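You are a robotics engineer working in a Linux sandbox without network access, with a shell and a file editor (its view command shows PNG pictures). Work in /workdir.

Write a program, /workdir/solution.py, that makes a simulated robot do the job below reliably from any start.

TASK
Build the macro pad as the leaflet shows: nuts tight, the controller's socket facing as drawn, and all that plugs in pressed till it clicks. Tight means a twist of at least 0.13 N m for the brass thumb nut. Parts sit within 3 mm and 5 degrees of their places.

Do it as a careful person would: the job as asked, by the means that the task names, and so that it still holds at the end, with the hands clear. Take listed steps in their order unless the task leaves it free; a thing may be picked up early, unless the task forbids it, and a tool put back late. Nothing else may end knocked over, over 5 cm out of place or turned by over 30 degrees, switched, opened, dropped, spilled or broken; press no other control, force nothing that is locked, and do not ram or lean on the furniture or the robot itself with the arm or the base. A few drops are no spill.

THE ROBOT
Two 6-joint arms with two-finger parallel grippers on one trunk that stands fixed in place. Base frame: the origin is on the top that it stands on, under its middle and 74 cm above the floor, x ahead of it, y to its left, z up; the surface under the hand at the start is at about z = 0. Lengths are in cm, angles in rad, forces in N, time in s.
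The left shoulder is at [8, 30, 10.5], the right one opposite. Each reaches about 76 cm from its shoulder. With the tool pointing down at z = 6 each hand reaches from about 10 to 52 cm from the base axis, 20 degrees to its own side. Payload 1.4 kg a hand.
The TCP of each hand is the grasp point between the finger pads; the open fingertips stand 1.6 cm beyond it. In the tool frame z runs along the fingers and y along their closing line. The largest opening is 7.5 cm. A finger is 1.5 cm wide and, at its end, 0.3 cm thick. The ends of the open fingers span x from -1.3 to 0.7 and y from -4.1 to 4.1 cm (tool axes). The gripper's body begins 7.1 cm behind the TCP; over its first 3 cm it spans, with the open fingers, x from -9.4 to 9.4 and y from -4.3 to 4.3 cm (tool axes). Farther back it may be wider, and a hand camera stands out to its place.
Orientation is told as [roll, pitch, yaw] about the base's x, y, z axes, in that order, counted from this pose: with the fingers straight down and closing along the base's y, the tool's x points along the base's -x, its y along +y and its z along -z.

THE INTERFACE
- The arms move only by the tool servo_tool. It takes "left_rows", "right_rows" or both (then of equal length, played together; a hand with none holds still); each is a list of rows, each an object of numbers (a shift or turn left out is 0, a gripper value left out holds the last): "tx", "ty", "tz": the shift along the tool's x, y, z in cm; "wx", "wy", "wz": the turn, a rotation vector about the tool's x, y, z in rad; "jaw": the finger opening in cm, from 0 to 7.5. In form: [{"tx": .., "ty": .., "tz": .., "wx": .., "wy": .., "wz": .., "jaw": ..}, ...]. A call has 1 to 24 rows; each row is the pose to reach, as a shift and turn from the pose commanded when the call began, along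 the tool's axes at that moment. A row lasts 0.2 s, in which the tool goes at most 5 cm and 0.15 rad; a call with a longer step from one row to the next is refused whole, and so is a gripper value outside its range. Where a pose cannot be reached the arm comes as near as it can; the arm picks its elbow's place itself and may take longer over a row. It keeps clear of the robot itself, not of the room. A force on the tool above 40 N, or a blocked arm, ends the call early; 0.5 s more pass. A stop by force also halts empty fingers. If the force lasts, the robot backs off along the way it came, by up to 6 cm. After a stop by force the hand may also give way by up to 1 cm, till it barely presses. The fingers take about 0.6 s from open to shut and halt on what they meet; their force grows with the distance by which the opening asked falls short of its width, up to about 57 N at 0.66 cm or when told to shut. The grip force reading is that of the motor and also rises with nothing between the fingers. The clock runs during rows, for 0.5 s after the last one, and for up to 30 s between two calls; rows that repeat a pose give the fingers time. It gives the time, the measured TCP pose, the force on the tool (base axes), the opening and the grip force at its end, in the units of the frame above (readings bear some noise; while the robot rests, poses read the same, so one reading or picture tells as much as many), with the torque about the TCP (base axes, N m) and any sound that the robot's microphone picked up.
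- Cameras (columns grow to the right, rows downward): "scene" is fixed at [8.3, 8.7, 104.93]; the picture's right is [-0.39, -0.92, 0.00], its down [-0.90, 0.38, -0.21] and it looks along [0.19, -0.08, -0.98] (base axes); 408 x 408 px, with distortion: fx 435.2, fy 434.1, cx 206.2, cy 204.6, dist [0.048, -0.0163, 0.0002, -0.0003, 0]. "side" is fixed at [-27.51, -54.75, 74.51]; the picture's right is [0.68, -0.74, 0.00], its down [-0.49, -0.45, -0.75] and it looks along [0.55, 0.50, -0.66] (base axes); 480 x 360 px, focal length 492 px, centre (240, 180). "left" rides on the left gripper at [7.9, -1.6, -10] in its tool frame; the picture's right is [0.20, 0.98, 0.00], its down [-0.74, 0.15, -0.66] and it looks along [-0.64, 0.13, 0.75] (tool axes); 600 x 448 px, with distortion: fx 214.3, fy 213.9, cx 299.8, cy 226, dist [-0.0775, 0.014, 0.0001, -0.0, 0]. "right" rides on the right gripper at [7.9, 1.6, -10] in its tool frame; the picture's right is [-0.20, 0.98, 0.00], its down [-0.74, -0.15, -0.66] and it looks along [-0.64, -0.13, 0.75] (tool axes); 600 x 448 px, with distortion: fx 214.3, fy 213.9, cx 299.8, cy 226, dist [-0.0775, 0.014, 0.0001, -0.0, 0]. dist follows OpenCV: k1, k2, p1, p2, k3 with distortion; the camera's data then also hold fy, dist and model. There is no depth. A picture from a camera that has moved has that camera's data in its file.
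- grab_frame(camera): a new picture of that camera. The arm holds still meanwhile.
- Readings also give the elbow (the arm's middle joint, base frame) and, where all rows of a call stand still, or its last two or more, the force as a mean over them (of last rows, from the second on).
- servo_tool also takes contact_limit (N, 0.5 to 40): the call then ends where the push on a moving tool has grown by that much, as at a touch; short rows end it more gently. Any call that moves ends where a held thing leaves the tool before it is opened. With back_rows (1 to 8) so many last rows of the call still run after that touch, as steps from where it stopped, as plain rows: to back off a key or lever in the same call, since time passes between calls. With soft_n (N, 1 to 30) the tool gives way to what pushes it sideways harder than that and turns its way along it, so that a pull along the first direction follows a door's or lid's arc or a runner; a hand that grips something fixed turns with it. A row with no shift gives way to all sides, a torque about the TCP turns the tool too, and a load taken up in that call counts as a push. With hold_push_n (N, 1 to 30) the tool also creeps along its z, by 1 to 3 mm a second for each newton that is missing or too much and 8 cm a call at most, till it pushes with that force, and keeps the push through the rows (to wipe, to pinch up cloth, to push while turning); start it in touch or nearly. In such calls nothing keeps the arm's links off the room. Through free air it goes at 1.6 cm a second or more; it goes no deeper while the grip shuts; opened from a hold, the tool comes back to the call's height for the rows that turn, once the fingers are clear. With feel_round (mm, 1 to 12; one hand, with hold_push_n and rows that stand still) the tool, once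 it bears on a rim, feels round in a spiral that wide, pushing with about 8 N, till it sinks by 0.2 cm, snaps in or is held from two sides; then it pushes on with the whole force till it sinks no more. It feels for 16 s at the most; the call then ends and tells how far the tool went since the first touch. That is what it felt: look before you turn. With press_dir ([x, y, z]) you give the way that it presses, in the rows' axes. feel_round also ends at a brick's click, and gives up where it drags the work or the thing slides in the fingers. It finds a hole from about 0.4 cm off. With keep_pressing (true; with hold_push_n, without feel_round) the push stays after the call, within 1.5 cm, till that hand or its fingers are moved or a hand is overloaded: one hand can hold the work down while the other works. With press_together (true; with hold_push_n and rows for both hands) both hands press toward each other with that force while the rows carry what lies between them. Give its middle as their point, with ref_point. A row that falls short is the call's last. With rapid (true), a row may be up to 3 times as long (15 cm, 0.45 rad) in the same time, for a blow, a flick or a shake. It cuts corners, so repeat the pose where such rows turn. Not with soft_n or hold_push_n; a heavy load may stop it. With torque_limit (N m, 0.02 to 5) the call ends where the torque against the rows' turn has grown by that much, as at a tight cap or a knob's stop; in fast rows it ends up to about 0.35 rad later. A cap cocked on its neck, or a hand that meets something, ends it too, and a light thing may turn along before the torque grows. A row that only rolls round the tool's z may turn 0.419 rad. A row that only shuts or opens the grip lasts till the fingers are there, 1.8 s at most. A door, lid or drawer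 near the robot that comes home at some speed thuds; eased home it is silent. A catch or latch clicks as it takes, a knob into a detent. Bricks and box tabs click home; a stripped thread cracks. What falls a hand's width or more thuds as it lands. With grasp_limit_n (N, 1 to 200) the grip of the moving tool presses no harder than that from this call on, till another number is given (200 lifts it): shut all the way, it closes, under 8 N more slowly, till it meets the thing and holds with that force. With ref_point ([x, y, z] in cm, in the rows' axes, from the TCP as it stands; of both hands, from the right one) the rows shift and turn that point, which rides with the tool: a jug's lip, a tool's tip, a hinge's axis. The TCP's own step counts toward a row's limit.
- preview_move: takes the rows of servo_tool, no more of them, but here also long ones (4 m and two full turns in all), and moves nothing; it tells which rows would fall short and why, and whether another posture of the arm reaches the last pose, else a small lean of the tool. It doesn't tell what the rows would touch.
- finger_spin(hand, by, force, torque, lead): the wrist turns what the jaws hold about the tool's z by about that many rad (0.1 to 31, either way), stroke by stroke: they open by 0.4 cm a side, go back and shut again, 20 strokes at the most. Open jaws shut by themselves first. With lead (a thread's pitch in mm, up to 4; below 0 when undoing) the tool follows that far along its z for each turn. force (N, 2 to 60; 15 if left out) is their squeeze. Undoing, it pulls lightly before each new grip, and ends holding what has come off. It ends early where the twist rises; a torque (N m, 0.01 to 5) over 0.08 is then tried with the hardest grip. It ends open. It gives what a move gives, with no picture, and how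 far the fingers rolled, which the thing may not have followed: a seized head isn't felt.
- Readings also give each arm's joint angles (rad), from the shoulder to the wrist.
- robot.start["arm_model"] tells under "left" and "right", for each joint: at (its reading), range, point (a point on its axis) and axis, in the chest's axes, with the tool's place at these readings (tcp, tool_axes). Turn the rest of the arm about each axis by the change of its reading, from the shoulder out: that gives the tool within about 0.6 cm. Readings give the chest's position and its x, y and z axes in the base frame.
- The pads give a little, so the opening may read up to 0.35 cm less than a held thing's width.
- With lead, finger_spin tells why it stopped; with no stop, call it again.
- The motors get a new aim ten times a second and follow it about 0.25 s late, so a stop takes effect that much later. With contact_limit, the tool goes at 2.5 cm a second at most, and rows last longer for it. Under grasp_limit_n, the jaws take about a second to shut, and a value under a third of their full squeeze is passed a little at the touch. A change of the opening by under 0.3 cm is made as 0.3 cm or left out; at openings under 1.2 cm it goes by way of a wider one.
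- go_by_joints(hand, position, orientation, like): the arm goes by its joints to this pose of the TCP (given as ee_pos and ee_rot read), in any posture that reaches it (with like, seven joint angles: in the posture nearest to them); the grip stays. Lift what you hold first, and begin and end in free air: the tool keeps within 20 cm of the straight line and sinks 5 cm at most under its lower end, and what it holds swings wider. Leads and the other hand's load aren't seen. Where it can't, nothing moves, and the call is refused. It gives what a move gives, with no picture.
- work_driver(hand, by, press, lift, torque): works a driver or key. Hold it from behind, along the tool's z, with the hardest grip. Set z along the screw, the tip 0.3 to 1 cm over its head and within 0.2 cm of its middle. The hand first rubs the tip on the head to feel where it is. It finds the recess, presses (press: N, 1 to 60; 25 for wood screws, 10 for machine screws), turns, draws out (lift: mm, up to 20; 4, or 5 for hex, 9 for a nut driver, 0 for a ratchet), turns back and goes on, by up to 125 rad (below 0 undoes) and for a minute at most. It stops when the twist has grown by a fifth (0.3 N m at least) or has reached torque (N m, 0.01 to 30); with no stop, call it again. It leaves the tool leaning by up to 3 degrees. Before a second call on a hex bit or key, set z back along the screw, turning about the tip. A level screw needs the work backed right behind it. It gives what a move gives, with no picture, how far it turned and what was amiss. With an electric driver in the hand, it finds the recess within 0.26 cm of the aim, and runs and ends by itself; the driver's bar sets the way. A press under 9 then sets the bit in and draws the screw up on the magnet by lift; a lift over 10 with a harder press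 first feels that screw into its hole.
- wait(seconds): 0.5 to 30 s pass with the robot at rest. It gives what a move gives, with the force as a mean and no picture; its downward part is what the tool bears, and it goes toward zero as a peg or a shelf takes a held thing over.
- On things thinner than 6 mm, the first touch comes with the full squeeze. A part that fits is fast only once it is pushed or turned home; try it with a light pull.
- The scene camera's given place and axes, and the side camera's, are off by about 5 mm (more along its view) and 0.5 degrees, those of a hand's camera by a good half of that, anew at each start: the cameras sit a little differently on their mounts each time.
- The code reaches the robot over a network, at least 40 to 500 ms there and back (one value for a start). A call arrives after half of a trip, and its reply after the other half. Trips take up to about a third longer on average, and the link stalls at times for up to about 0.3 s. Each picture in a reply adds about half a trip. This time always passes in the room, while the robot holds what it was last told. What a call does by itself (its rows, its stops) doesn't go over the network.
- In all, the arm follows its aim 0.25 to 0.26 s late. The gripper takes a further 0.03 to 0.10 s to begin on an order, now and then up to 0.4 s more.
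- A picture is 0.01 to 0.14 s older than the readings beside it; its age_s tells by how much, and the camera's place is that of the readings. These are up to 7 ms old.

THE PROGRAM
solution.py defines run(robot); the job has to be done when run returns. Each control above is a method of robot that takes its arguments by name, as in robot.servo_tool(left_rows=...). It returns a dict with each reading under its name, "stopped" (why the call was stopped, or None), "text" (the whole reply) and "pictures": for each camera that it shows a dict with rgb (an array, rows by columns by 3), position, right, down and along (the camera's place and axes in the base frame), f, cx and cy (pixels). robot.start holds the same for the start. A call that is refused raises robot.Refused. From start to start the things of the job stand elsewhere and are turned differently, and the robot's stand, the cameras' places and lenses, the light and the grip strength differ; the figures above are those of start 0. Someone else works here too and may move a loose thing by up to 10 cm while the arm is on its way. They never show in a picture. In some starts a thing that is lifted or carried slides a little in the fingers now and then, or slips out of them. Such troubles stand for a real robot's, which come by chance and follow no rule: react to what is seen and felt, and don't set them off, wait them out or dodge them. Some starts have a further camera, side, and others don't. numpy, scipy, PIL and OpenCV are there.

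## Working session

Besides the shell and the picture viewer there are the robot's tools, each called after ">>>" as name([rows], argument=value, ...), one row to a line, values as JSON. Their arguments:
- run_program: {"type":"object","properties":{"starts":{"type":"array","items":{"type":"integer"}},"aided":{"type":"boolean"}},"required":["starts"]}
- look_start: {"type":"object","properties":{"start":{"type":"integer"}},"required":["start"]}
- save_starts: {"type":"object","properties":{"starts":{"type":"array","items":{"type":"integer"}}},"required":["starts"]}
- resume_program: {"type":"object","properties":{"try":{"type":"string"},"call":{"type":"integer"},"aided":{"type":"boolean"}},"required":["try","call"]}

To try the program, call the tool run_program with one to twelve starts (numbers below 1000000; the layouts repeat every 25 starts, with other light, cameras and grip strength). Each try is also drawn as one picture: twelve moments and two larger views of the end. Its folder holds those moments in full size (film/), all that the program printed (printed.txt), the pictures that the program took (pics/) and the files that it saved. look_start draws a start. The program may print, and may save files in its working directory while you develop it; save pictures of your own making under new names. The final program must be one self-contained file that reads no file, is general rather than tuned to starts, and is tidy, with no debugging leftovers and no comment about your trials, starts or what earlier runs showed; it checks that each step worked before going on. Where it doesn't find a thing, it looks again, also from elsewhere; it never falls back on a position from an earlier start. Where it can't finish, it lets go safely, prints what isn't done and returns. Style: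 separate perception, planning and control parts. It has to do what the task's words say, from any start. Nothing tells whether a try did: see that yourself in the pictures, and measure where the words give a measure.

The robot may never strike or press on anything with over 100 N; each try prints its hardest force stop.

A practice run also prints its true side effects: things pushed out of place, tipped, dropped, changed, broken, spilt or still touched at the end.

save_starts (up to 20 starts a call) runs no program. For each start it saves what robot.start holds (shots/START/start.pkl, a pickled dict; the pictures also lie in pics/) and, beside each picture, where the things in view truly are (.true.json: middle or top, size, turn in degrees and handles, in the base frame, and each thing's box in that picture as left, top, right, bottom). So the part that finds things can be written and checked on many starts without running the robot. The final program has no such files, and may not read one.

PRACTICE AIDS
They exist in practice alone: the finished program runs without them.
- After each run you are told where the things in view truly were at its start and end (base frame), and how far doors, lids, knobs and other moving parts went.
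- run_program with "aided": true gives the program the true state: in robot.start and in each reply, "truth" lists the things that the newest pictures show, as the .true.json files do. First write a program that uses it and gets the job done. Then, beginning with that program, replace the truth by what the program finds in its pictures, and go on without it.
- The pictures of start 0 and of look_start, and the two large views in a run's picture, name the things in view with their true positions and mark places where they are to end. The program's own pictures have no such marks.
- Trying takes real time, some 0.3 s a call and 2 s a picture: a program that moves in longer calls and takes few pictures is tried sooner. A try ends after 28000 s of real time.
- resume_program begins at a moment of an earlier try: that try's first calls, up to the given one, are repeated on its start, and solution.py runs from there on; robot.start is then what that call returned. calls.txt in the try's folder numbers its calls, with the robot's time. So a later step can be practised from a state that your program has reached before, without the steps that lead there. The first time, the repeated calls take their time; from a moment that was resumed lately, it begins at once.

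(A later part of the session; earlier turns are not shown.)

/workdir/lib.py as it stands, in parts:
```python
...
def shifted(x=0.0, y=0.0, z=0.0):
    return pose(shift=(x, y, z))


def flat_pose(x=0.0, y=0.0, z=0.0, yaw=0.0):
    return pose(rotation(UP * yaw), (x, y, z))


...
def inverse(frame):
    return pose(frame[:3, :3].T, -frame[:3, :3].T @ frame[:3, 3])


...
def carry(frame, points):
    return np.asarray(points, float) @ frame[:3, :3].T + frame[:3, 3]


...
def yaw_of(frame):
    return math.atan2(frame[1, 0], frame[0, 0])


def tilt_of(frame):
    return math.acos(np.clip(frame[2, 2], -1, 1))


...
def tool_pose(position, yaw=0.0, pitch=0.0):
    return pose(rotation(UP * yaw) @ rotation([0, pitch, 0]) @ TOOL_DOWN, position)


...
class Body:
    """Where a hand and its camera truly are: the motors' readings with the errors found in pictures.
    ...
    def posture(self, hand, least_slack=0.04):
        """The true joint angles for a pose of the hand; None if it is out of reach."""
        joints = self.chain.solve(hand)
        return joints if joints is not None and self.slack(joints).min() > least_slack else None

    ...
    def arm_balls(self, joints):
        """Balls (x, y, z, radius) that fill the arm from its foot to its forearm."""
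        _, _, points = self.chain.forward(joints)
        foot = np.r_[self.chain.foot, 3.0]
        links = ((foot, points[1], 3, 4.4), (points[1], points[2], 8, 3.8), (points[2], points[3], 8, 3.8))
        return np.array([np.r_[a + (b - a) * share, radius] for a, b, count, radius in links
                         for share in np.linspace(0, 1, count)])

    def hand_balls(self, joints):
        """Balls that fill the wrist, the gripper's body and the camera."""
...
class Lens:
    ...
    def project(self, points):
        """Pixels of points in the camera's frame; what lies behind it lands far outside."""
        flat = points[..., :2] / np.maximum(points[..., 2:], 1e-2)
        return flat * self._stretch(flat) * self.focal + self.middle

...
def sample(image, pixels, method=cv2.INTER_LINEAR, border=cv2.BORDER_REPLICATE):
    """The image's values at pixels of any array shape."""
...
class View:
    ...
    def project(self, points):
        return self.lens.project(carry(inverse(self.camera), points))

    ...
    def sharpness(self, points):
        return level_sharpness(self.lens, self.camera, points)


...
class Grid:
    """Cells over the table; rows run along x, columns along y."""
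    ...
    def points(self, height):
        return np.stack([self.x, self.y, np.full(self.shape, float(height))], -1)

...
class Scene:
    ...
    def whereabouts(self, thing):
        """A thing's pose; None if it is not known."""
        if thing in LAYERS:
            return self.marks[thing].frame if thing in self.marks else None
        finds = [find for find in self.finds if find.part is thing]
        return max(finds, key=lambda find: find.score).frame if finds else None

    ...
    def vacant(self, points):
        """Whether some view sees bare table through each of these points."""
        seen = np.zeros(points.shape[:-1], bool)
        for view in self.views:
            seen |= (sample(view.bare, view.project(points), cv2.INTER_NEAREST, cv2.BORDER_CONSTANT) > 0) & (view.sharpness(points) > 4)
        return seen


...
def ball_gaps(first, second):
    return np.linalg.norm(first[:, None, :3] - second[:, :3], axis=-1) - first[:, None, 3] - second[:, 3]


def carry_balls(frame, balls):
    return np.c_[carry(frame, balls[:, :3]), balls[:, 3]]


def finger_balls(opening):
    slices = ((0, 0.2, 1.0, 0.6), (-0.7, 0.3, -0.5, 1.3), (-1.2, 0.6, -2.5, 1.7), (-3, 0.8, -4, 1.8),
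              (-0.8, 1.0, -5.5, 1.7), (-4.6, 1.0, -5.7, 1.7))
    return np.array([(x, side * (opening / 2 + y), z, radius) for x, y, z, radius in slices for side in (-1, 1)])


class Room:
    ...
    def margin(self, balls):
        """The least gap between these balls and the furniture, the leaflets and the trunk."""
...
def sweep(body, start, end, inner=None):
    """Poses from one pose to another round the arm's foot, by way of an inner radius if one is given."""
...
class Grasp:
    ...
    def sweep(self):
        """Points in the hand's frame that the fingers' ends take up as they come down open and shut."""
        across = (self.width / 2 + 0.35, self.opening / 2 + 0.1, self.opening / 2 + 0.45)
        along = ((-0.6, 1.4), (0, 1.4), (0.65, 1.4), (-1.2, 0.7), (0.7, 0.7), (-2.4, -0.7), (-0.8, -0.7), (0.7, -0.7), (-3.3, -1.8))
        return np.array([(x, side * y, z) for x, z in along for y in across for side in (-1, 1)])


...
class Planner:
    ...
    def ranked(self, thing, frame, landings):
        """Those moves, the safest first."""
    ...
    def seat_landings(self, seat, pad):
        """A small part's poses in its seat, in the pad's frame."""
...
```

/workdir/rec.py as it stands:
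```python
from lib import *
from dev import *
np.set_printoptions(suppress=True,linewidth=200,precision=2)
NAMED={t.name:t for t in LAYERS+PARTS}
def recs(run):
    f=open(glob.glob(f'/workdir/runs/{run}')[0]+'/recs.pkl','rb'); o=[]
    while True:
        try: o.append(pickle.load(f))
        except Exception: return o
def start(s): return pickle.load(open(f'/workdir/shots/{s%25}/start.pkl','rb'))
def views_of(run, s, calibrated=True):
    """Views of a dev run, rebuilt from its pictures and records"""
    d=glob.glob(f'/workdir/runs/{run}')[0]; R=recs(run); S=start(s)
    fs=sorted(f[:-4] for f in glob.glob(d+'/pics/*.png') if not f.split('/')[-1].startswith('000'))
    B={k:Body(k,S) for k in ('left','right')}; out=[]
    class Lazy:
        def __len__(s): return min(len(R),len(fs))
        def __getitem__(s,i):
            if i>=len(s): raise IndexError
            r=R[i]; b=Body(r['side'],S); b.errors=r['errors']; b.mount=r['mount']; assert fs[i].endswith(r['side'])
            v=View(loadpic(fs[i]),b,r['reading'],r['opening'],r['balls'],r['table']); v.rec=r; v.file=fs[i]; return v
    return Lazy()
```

View /workdir/v/a.png

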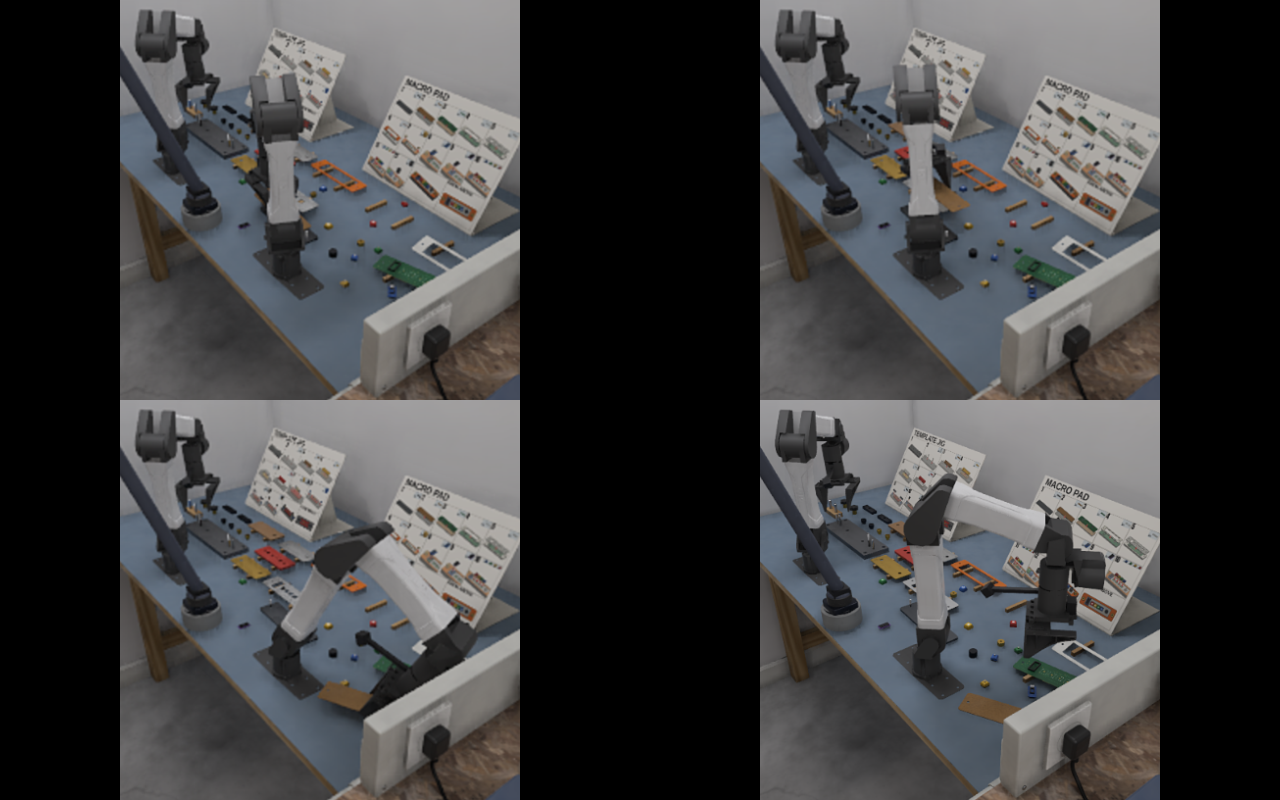

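```bash
cd /workdir; cat > ck.py <<'E'
from rec import *
import lib, gzip, time
def load(run, step):
    class U(pickle.Unpickler):
        def persistent_load(self, k): return None if k == 'robot' else NAMED[k]
        def find_class(self, m, n): return getattr(lib,n) if isinstance(getattr(lib,n.split('.')[0],None), type) and '.' not in n else super().find_class(m, n)
    return U(gzip.open(f'/workdir/runs/{run}/'+(f'step{step:02}' if step!='last' else 'last')+'.pkl.gz')).load()
def show(f): return f"{f[:3,3]} y{np.degrees(yaw_of(f)):.0f} t{np.degrees(tilt_of(f)):.1f}"
E
python3 - <<'E'
from ck import *
B=load('033_start15',2); H=B.handler; R=[r for r in recs('033_start15') if r['call']<=107][-1]
held=R['held']; b=H.right.body; b.errors=R['errors']
for z in (2.45,4.57):
    hand=flat_pose(11,-51.8,z,np.radians(-62))@inverse(held); j=b.posture(hand,0)
    hb=b.hand_balls(j); print(z,np.degrees(math.acos(-hand[2,2])),H.room.margin(hb),hb[-4:], H.room.margin(b.arm_balls(j)[11:]))
E
echo; grep -E "TROUBLE|take|confirm" runs/033_start17/log.txt | sed -n '/nut/,$p' | cut -c1-220 | head -24; echo;  grep -E "TROUBLE|take |confirm|put " runs/033_start16/log.txt | tail -14 | cut -c1-220; echo; grep -E "TROUBLE|take |confirm|put " runs/033_start6/log.txt | tail -12 | cut -c1-220; ls runs/033_start{6,16,17,18}/*.gz | tr '\n' ' '
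```

```text
2.45 24.07185257836692 1.0213565042308832 [[ 17.48 -65.03  15.12   4.2 ]
 [ 18.05 -66.78  14.32   3.6 ]
 [ 17.28 -64.42  23.49   4.2 ]
 [ 17.38 -64.73  19.3    4.2 ]] 3.1794245411085233
4.57 24.07185257836692 1.021356530387823 [[ 17.48 -65.03  17.24   4.2 ]
 [ 18.05 -66.78  16.44   3.6 ]
 [ 17.28 -64.42  25.61   4.2 ]
 [ 17.38 -64.73  21.42   4.2 ]] 3.1794245672654773

 314.2 c212 take nut [33.74 -6.9   0.  ] y12 t0.0 right cost 0.1 yaw 0 at [0.   0.   1.96] pitch 0 fit=True touch=False
 321.1 c214   confirm [0.1  0.04 0.   0.   0.   0.  ] true-bel [0.17 0.14 0.05] dy0 tilt0 [np.float64(0.91), np.float64(0.86)]
 330.0 c224   taken w1.67 gf58.1 F[-0.7, -0.6, -0.5] held [-0.06 -0.02  0.1  -0.02 -0.25 -0.08] true-bel [ 0.28  0.13 -0.11] dy-0 tilt0
 489.9 c314 take nut [ 35.74 -64.91   0.  ] y-1 t0.0 right cost 1.0 yaw 60 at [0.   0.   1.96] pitch 0 fit=True touch=False
 492.2 c316   confirm [-0.13 -0.02  0.    0.    0.    0.  ] true-bel [0.1  0.23 0.05] dy-0 tilt0 [np.float64(0.86)]
 495.6 c319 TROUBLE something beside the nut is in the fingers' way ['attempt', 'start_nut', 'insert', 'fetch', 'take']
 497.5 c322 take nut [ 35.6  -64.93   0.  ] y0 t0.0 right cost 1.0 yaw -150 at [0.   0.   1.96] pitch 0 fit=True touch=False
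 504.8 c325   confirm [ 0.04 -0.    0.    0.    0.    0.  ] true-bel [0.05 0.24 0.05] dy-0 tilt0 [np.float64(0.9)]
 508.2 c328 TROUBLE something beside the nut is in the fingers' way ['attempt', 'start_nut', 'insert', 'fetch', 'take']
 510.1 c331 take nut [ 35.65 -64.94   0.  ] y-3 t0.0 right cost 1.0 yaw -120 at [0.   0.   1.96] pitch 0 fit=True touch=False
 512.2 c333   confirm [ 0.19  0.13  0.    0.    0.   -0.  ] true-bel [-0.14  0.11  0.05] dy0 tilt0 [np.float64(0.89)]
 517.0 c338 TROUBLE something beside the nut is in the fingers' way ['attempt', 'start_nut', 'insert', 'fetch', 'take']
 519.0 c341 take nut [ 35.84 -64.81   0.  ] y-5 t0.0 right cost 1.0 yaw 30 at [0.   0.   1.96] pitch 0 fit=True touch=False
 524.4 c343   confirm [ 0.05  0.02  0.    0.    0.   -0.  ] true-bel [-0.19  0.1   0.05] dy-0 tilt0 [np.float64(0.89)]
 527.5 c346 TROUBLE something beside the nut is in the fingers' way ['attempt', 'start_nut', 'insert', 'fetch', 'take']
 529.5 c349 take nut [ 35.89 -64.8    0.  ] y8 t0.0 right cost 0.9 yaw 30 at [0.   0.   1.96] pitch 0 fit=True touch=False
 531.1 c351   confirm [ 0.04  0.    0.    0.    0.   -0.  ] true-bel [-0.24  0.09  0.05] dy0 tilt0 [np.float64(0.89)]
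 533.4 c353 TROUBLE something beside the nut is in the fingers' way ['attempt', 'start_nut', 'insert', 'fetch', 'take']

 644.0 c454 TROUBLE the fingers have missed the nut ['start_nut', 'insert', 'fetch', 'put_aside', 'take']
 646.5 c457 take nut [ 13.4  -32.09   0.  ] y7 t0.0 right cost 3.1 yaw -90 at [ 0.   -0.61  1.96] pitch 23 fit=False touch=False
 647.9 c459   confirm NO true-bel [ 1.1  -5.81  0.05] dy0 tilt0 [np.float64(0.89)]
 647.9 c459 take nut [ 14.45 -38.17   0.  ] y7 t0.0 right cost 0.1 yaw -120 at [0.   0.   1.96] pitch 0 fit=True touch=False
 649.4 c460 TROUBLE the arm did not get there ['insert', 'fetch', 'take', 'travel', 'follow']
 649.4 c460 take nut [ 14.45 -38.17   0.  ] y7 t0.0 right cost 0.1 yaw -120 at [0.   0.   1.96] pitch 0 fit=True touch=False
 650.3 c461 TROUBLE the arm did not get there ['insert', 'fetch', 'take', 'travel', 'follow']
 650.3 c461 take nut [ 14.45 -38.17   0.  ] y7 t0.0 right cost 0.1 yaw -120 at [0.   0.   1.96] pitch 0 fit=True touch=False
 651.3 c462 TROUBLE the arm did not get there ['insert', 'fetch', 'take', 'travel', 'follow']
 652.1 c463 TROUBLE the arm did not get there ['attempt', 'withdraw', 'park', 'travel', 'follow']
 653.0 c464 TROUBLE the arm did not get there ['attempt', 'withdraw', 'park', 'travel', 'follow']
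 653.8 c465 TROUBLE the arm did not get there ['attempt', 'withdraw', 'park', 'travel', 'follow']
 654.7 c466 TROUBLE the arm did not get there ['attempt', 'withdraw', 'park', 'travel', 'follow']
 655.6 c467 TROUBLE the arm did not get there ['attempt', 'withdraw', 'park', 'travel', 'follow']

 826.7 c508 put controller [10.  7.  0.] y-8 t0.0
 835.6 c514   put [10.15  7.13  0.  ] y-8 t0.0 true-bel [ 0.05 -0.03  0.  ] dy5 tilt0
 835.6 c514 take controller [10.15  7.13  0.  ] y-8 t0.0 right cost 0.4 yaw 90 at [0.   0.   2.36] pitch 0 fit=True touch=True
 835.6 c514 TROUBLE there is no clear way ['plug', 'insert', 'fetch', 'take', 'travel']
 835.6 c514 take controller [10.15  7.13  0.  ] y-8 t0.0 right cost 0.4 yaw 90 at [0.   0.   2.36] pitch 0 fit=True touch=True
 835.6 c514 TROUBLE there is no clear way ['plug', 'insert', 'fetch', 'take', 'travel']
 835.6 c514 take controller [10.15  7.13  0.  ] y-8 t0.0 right cost 0.4 yaw 90 at [0.   0.   2.36] pitch 0 fit=True touch=True
 835.6 c514 TROUBLE there is no clear way ['plug', 'insert', 'fetch', 'take', 'travel']
 835.6 c514 take controller [10.15  7.13  0.  ] y-8 t0.0 right cost 0.4 yaw 90 at [0.   0.   2.36] pitch 0 fit=True touch=True
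 835.6 c514 TROUBLE there is no clear way ['plug', 'insert', 'fetch', 'take', 'travel']
 835.6 c514 take controller [10.15  7.13  0.  ] y-8 t0.0 right cost 0.4 yaw 90 at [0.   0.   2.36] pitch 0 fit=True touch=True
 835.6 c514 TROUBLE there is no clear way ['plug', 'insert', 'fetch', 'take', 'travel']
runs/033_start16/step01.pkl.gz runs/033_start16/step02.pkl.gz runs/033_start16/step03.pkl.gz runs/033_start16/step04.pkl.gz runs/033_start16/step05.pkl.gz runs/033_start16/step06.pkl.gz runs/033_start16/step07.pkl.gz runs/033_start16/step08.pkl.gz runs/033_start16/step09.pkl.gz runs/033_start16/step10.pkl.gz runs/033_start17/step01.pkl.gz runs/033_start17/step02.pkl.gz runs/033_start17/step03.pkl.gz runs/033_start17/step04.pkl.gz runs/033_start17/step05.pkl.gz runs/033_start17/step06.pkl.gz runs/033_start17/step07.pkl.gz runs/033_start17/step08.pkl.gz runs/033_start17/step09.pkl.gz runs/033_start17/step10.pkl.gz runs/033_start18/step01.pkl.gz runs/033_start18/step02.pkl.gz runs/033_start18/step03.pkl.gz runs/033_start18/step04.pkl.gz runs/033_start18/step05.pkl.gz runs/033_start6/step01.pkl.gz runs/033_start6/step02.pkl.gz runs/033_start6/step03.pkl.gz runs/033_start6/step04.pkl.gz runs/033_start6/step05.pkl.gz runs/033_start6/step06.pkl.gz runs/033_start6/step07.pkl.gz runs/033_start6/step08.pkl.gz runs/033_start6/step09.pkl.gz runs/033_start6/step10.pkl.gz runs/033_start6/step11.pkl.gz runs/033_start6/step12.pkl.gz 
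```

```bash
cd /workdir; python3 - <<'E'
from ck import *
B=load('033_start17',10); S=B.scene; Pn=B.planner
f=S.whereabouts(NUT); print(show(f), len(S.views))
L=Pn.seat_landings(NUT_SEATS[1],S.pad)
for m in Pn.ranked(NUT,f,L):
    pts=carry(f@m.grasp.hand,m.grasp.sweep()); un=(pts[:,2]<1.8)&~S.vacant(pts)
    print(m.body.side,round(np.degrees(m.grasp.yaw)),round(m.cost,2),un.sum(),(pts[:,2]<1.8).sum())
ims=[]
for z in (0.3,0.6,1.0):
    g=Grid(0.04,(f[0,3]-4,f[0,3]+4),(f[1,3]-4,f[1,3]+4)); p=g.points(z); n=np.zeros(g.shape)
    for v in S.views: n+=(sample(v.bare,v.project(p),cv2.INTER_NEAREST,cv2.BORDER_CONSTANT)>0)&(v.sharpness(p)>4)
    im=np.uint8(np.clip(n*50+(n>0)*50,0,255)); cv2.circle(im,(100,100),22,255,1); ims.append(up(im,2))
cv2.imwrite('v/a.png',np.hstack(ims))
E
```

```text
[ 35.74 -64.91   0.  ] y-1 t0.0 20
right 60 1.04 12 30
right -150 1.12 13 30
right -120 1.44 13 30
right 30 1.65 17 30
```

View /workdir/v/a.png

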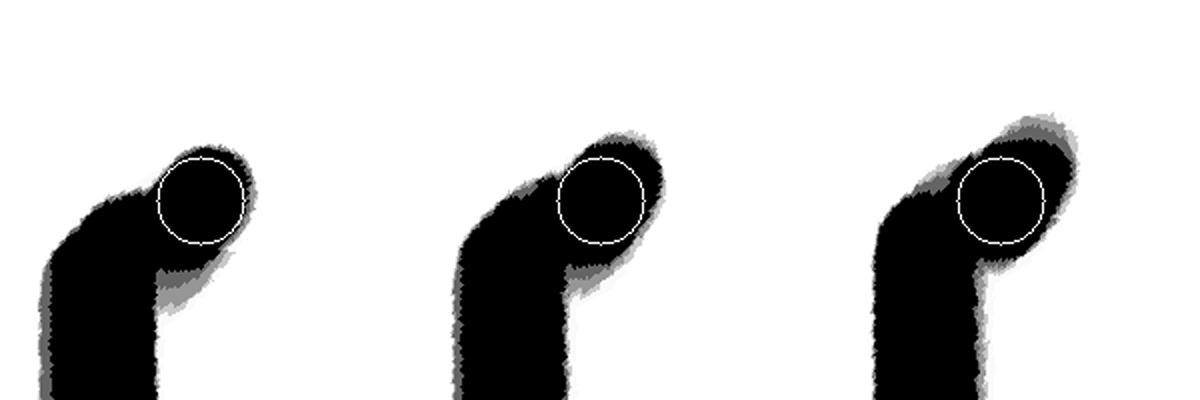

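```bash
cd /workdir; sed -n '/===== 12/,$p' runs/033_start1/log.txt | cut -c1-230 | head -30; sed -n '/===== 12/,$p' runs/031_start0/log.txt | cut -c1-230 | head; sed -n '/===== 12/,$p' runs/033_start6/log.txt | cut -c1-230 | head -9
```

```text
 895.7 c421 ===== 12 plug in the controller (real 1453 s, cpu 36)
 895.7 c421 take controller [  5.67 -52.14   0.  ] y99 t0.0 right cost 1.3 yaw -90 at [0.   0.   2.36] pitch 0 fit=True touch=True
 899.2 c423   confirm [-0.01 -0.14  0.    0.    0.   -0.02] true-bel [-0.21  0.03  0.  ] dy0 tilt0 [np.float64(0.92)]
 908.0 c428 TROUBLE the fingers have missed the controller ['attempt', 'plug', 'insert', 'fetch', 'take']
 911.4 c431 take controller [  5.81 -52.13   0.  ] y99 t0.0 right cost 2.1 yaw -90 at [0.   0.   2.36] pitch 0 fit=True touch=True
 913.9 c433   confirm NO true-bel [-0.21 -0.07  4.7 ] dy0 tilt4 []
 913.9 c433 search controller 1 views: None
 922.0 c437 tour 2 views
 922.0 c437 search controller 2 views: [  5.49 -49.65   0.  ] y94 t0.0 true-bel [-0.09 -0.05  0.  ] dy-180 tilt180
 922.0 c437 take controller [  5.49 -49.65   0.  ] y94 t0.0 right cost 0.3 yaw -90 at [0.   0.   2.36] pitch 0 fit=True touch=True
 926.6 c439   confirm NO true-bel [-0.09 -0.05  0.  ] dy-180 tilt180 [np.float64(0.71)]
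 926.6 c439 take controller [  5.51 -49.68   0.  ] y-86 t0.0 right cost 0.3 yaw -90 at [0.   0.   2.36] pitch 0 fit=True touch=True
 934.8 c442   confirm NO true-bel [-0.11 -0.02  0.  ] dy0 tilt180 [np.float64(0.72)]
 934.8 c442 take controller [  5.76 -49.81   0.  ] y93 t0.0 right cost 0.3 yaw -90 at [0.   0.   2.36] pitch 0 fit=True touch=True
 943.2 c445   confirm NO true-bel [-0.36  0.11  0.  ] dy-179 tilt180 [np.float64(0.71)]
 943.2 c445 take controller [  5.45 -49.71   0.  ] y-86 t0.0 right cost 0.3 yaw -90 at [0.   0.   2.36] pitch 0 fit=True touch=True
 951.5 c448   confirm NO true-bel [-0.05  0.01  0.  ] dy0 tilt180 [np.float64(0.7)]
 951.5 c448 take controller [  5.85 -49.81   0.  ] y94 t0.0 right cost 0.3 yaw -90 at [0.   0.   2.36] pitch 0 fit=True touch=True
 959.6 c451   confirm NO true-bel [-0.45  0.11  0.  ] dy-180 tilt180 [np.float64(0.7)]
 959.6 c451 TROUBLE the controller could not be taken ['<module>', 'attempt', 'plug', 'insert', 'fetch']
 959.6 c451 take controller [  5.55 -49.71   0.  ] y-86 t0.0 right cost 0.3 yaw -90 at [0.   0.   2.36] pitch 0 fit=True touch=True
 967.9 c454   confirm NO true-bel [-0.15  0.01  0.  ] dy0 tilt180 [np.float64(0.7)]
 967.9 c454 take controller [  5.83 -49.79   0.  ] y94 t0.0 right cost 0.3 yaw -90 at [0.   0.   2.36] pitch 0 fit=True touch=True
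 976.1 c457   confirm NO true-bel [-0.43  0.09  0.  ] dy-180 tilt180 [np.float64(0.72)]
 976.1 c457 take controller [  5.57 -49.79   0.  ] y-87 t0.0 right cost 0.3 yaw -90 at [0.   0.   2.36] pitch 0 fit=True touch=True
 984.4 c460   confirm NO true-bel [-0.17  0.09  0.  ] dy1 tilt180 [np.float64(0.71)]
 984.4 c460 take controller [  5.85 -49.8    0.  ] y94 t0.0 right cost 0.3 yaw -90 at [0.   0.   2.36] pitch 0 fit=True touch=True
 992.4 c463   confirm NO true-bel [-0.45  0.1   0.  ] dy-180 tilt180 [np.float64(0.7)]
 992.4 c463 take controller [  5.5  -49.73   0.  ] y-86 t0.0 right cost 0.3 yaw -90 at [0.   0.   2.36] pitch 0 fit=True touch=True
1000.6 c466   confirm NO true-bel [-0.1   0.03  0.  ] dy-0 tilt180 [np.float64(0.71)]
 811.1 c496 ===== 12 plug in the controller (real 1598 s, cpu 40)
 811.1 c496 take controller [ 5.43 13.1   0.  ] y-8 t0.0 right cost 1.0 yaw 0 at [0.   0.   1.86] pitch 0 fit=False touch=False
 815.9 c498   confirm [0.08 0.05 0.   0.   0.   0.24] true-bel [ 0.09 -0.04  0.  ] dy0 tilt0 [np.float64(0.9)]
 826.7 c508   in hand ok 24/24 [-0.02  0.    0.    0.11  0.42 -0.01] true-bel [ 0.09  0.06 -0.01] dy1 tilt1
 826.7 c508   taken w3.39 gf55.2 F[0.8, -0.2, 0.2] held [-0.02  0.   -0.08 -0.11  0.42  0.01] true-bel [ 0.09  0.06 -0.01] dy1 tilt1
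 826.7 c508 put controller [10.  7.  0.] y-8 t0.0
 835.6 c514   put [10.15  7.13  0.  ] y-8 t0.0 true-bel [ 0.05 -0.03  0.  ] dy5 tilt0
 835.6 c514 take controller [10.15  7.13  0.  ] y-8 t0.0 right cost 0.4 yaw 90 at [0.   0.   2.36] pitch 0 fit=True touch=True
 835.6 c514 TROUBLE there is no clear way ['plug', 'insert', 'fetch', 'take', 'travel']
```

```bash
cd /workdir; python3 - <<'E'
from ck import *
b=Body('right',start(0))
def selfgap(hand,opening=2.7):
    j=b.posture(hand,0.04)
    if j is None: return -9
    links,g=b.arm_balls(j),b.hand_balls(j)
    mv=np.vstack([g[:-2],carry_balls(hand,finger_balls(opening))]); return ball_gaps(mv,links[:10]).min()
for r in (7.0,7.4,8.7,10,11,12.5,14):
    rows=[]
    for yaw in np.radians(np.arange(-180,180,30)):
        for p in PITCHES:
            h=tool_pose([6+r,-30,0.3+0.55*abs(p)],yaw,p)@shifted(z=-FINGERTIP)
            g=[selfgap(h),selfgap(shifted(z=2)@h),selfgap(shifted(z=3.5)@h),selfgap(shifted(z=6.5)@h),selfgap(h@shifted(z=-3.5)),selfgap(h@shifted(z=-7))]
            rows.append((min(g[0],g[1]),np.degrees(yaw),p,np.round(g,1)))
    rows.sort(key=lambda x:-x[0]); print(r)
    seen=set()
    for x in rows:
        if x[1] not in seen and x[0]>-0.5: seen.add(x[1]); print('  ',round(x[1]),x[2],x[3])
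    print('   upright',[(round(x[1]),round(x[0],1)) for x in rows if x[2]==0 and x[0]>-2])
E
```

```text
7.0
   -60 0.7 [ 1.2  0.9  0.5 -0.1  2.1  3. ]
   -30 0.7 [0.6 0.5 0.8 0.5 1.9 2.8]
   0 0.7 [-0.3 -0.4 -0.1 -9.   1.2  2.4]
   upright [(-30, np.float64(-1.0))]
7.4
   -60 0.7 [1.6 1.3 0.8 0.2 2.5 3.2]
   -30 0.7 [0.9 0.8 1.1 0.9 2.1 3.1]
   0 0.7 [-0.1 -0.1  0.1 -9.   1.4  2.6]
   -90 0.7 [ 0.3 -0.2 -0.6 -1.1  0.9  1.8]
   upright [(-30, np.float64(-0.7))]
8.7
   -60 0.7 [2.8 2.5 2.1 1.4 3.5 4.1]
   -30 0.7 [ 1.8  1.8  1.8 -9.   2.8  3.8]
   -90 0.7 [ 1.2  0.9  0.4 -0.   1.9  2.7]
   0 0.7 [ 0.8  0.8  0.7 -9.   2.1 -9. ]
   90 0.55 [ 0.4  0.2 -0.1 -0.2  0.6  1.3]
   30 0.7 [ 0.1  0.1  0.2 -9.   1.5  2.6]
   60 0.2 [0.  0.4 0.3 0.4 0.6 1.5]
   upright [(-30, np.float64(-0.2)), (60, np.float64(-1.2)), (-60, np.float64(-1.2))]
10
   -60 0.7 [3.7 3.7 3.3 2.6 4.4 5. ]
   -30 0.7 [ 2.7  2.8  2.6 -9.   3.6 -9. ]
   -90 0.7 [2.3 1.9 1.4 1.1 2.9 3.6]
   0 0.7 [ 1.7  1.7  1.5 -9.   2.8 -9. ]
   90 0.7 [1.3 1.2 1.4 1.2 1.3 1.9]
   30 0.7 [ 1.   1.1  0.9 -9.   2.2 -9. ]
   60 0.7 [0.9 0.9 1.2 1.2 1.9 2.7]
   upright [(-30, np.float64(0.0)), (60, np.float64(-0.0)), (-60, np.float64(-0.0)), (90, np.float64(-1.2)), (-90, np.float64(-1.2))]
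11
   -60 0.7 [4.5 4.5 4.3 3.5 5.  5.6]
   -30 0.7 [ 3.5  3.4  3.2 -9.   4.2 -9. ]
   -90 0.7 [3.  2.6 2.3 2.  3.6 4.3]
   0 0.7 [ 2.4  2.2  2.  -9.   3.4 -9. ]
   90 0.7 [2.2 2.1 2.3 2.1 2.1 2.6]
   30 0.7 [ 1.8  1.7  1.5 -9.   2.7 -9. ]
   60 0.7 [1.7 1.7 1.8 1.9 2.5 3.4]
   upright [(60, np.float64(0.9)), (-60, np.float64(0.9)), (-30, np.float64(0.3)), (90, np.float64(-0.2)), (-90, np.float64(-0.3)), (120, np.float64(-1.8)), (-120, np.float64(-1.8))]
12.5
   -60 0.55 [5.7 5.7 5.4 4.7 6.2 6.6]
   -30 0.7 [ 4.6  4.2  4.1 -9.   5.1 -9. ]
   -90 0.7 [4.1 3.8 3.6 3.4 4.8 5.5]
   90 0.7 [3.4 3.3 3.5 3.4 3.4 3.6]
   0 0.7 [ 3.4  3.   2.9 -9.   4.3 -9. ]
   60 0.7 [2.8 2.9 2.8 3.  3.4 4.1]
   30 0.7 [ 2.9  2.5  2.4 -9.   3.6 -9. ]
   120 0.7 [ 0.4 -0.1 -0.1  0.6  0.4  1.4]
   -120 0.7 [ 0.4 -0.1 -0.1  0.5  0.3  1.3]
   upright [(-60, np.float64(2.4)), (60, np.float64(2.3)), (90, np.float64(1.2)), (-90, np.float64(1.2)), (-30, np.float64(1.1)), (120, np.float64(-0.4)), (-120, np.float64(-0.4)), (30, np.float64(-1.9))]
14
   -60 0.55 [6.9 6.9 6.8 6.2 7.3 7.7]
   -30 0.7 [ 5.4  5.1  5.  -9.   5.9 -9. ]
   -90 0.7 [5.3 5.  4.9 4.8 6.  6.7]
   90 0.7 [4.6 4.6 4.8 4.8 4.6 4.7]
   60 0.7 [4.  3.9 3.8 4.  4.4 4.8]
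   0 0.7 [ 4.2  3.9  3.8 -9.   4.8 -9. ]
   30 0.7 [ 3.8  3.4  3.3 -9.   4.4 -9. ]
   120 0.7 [1.6 1.1 1.1 1.5 1.3 2.4]
   -120 0.7 [1.6 1.1 1.1 1.5 1.3 2.4]
   upright [(-60, np.float64(3.9)), (60, np.float64(3.2)), (90, np.float64(2.7)), (-90, np.float64(2.7)), (-30, np.float64(2.0)), (120, np.float64(0.8)), (-120, np.float64(0.8)), (30, np.float64(-0.8)), (0, np.float64(-1.6))]
```

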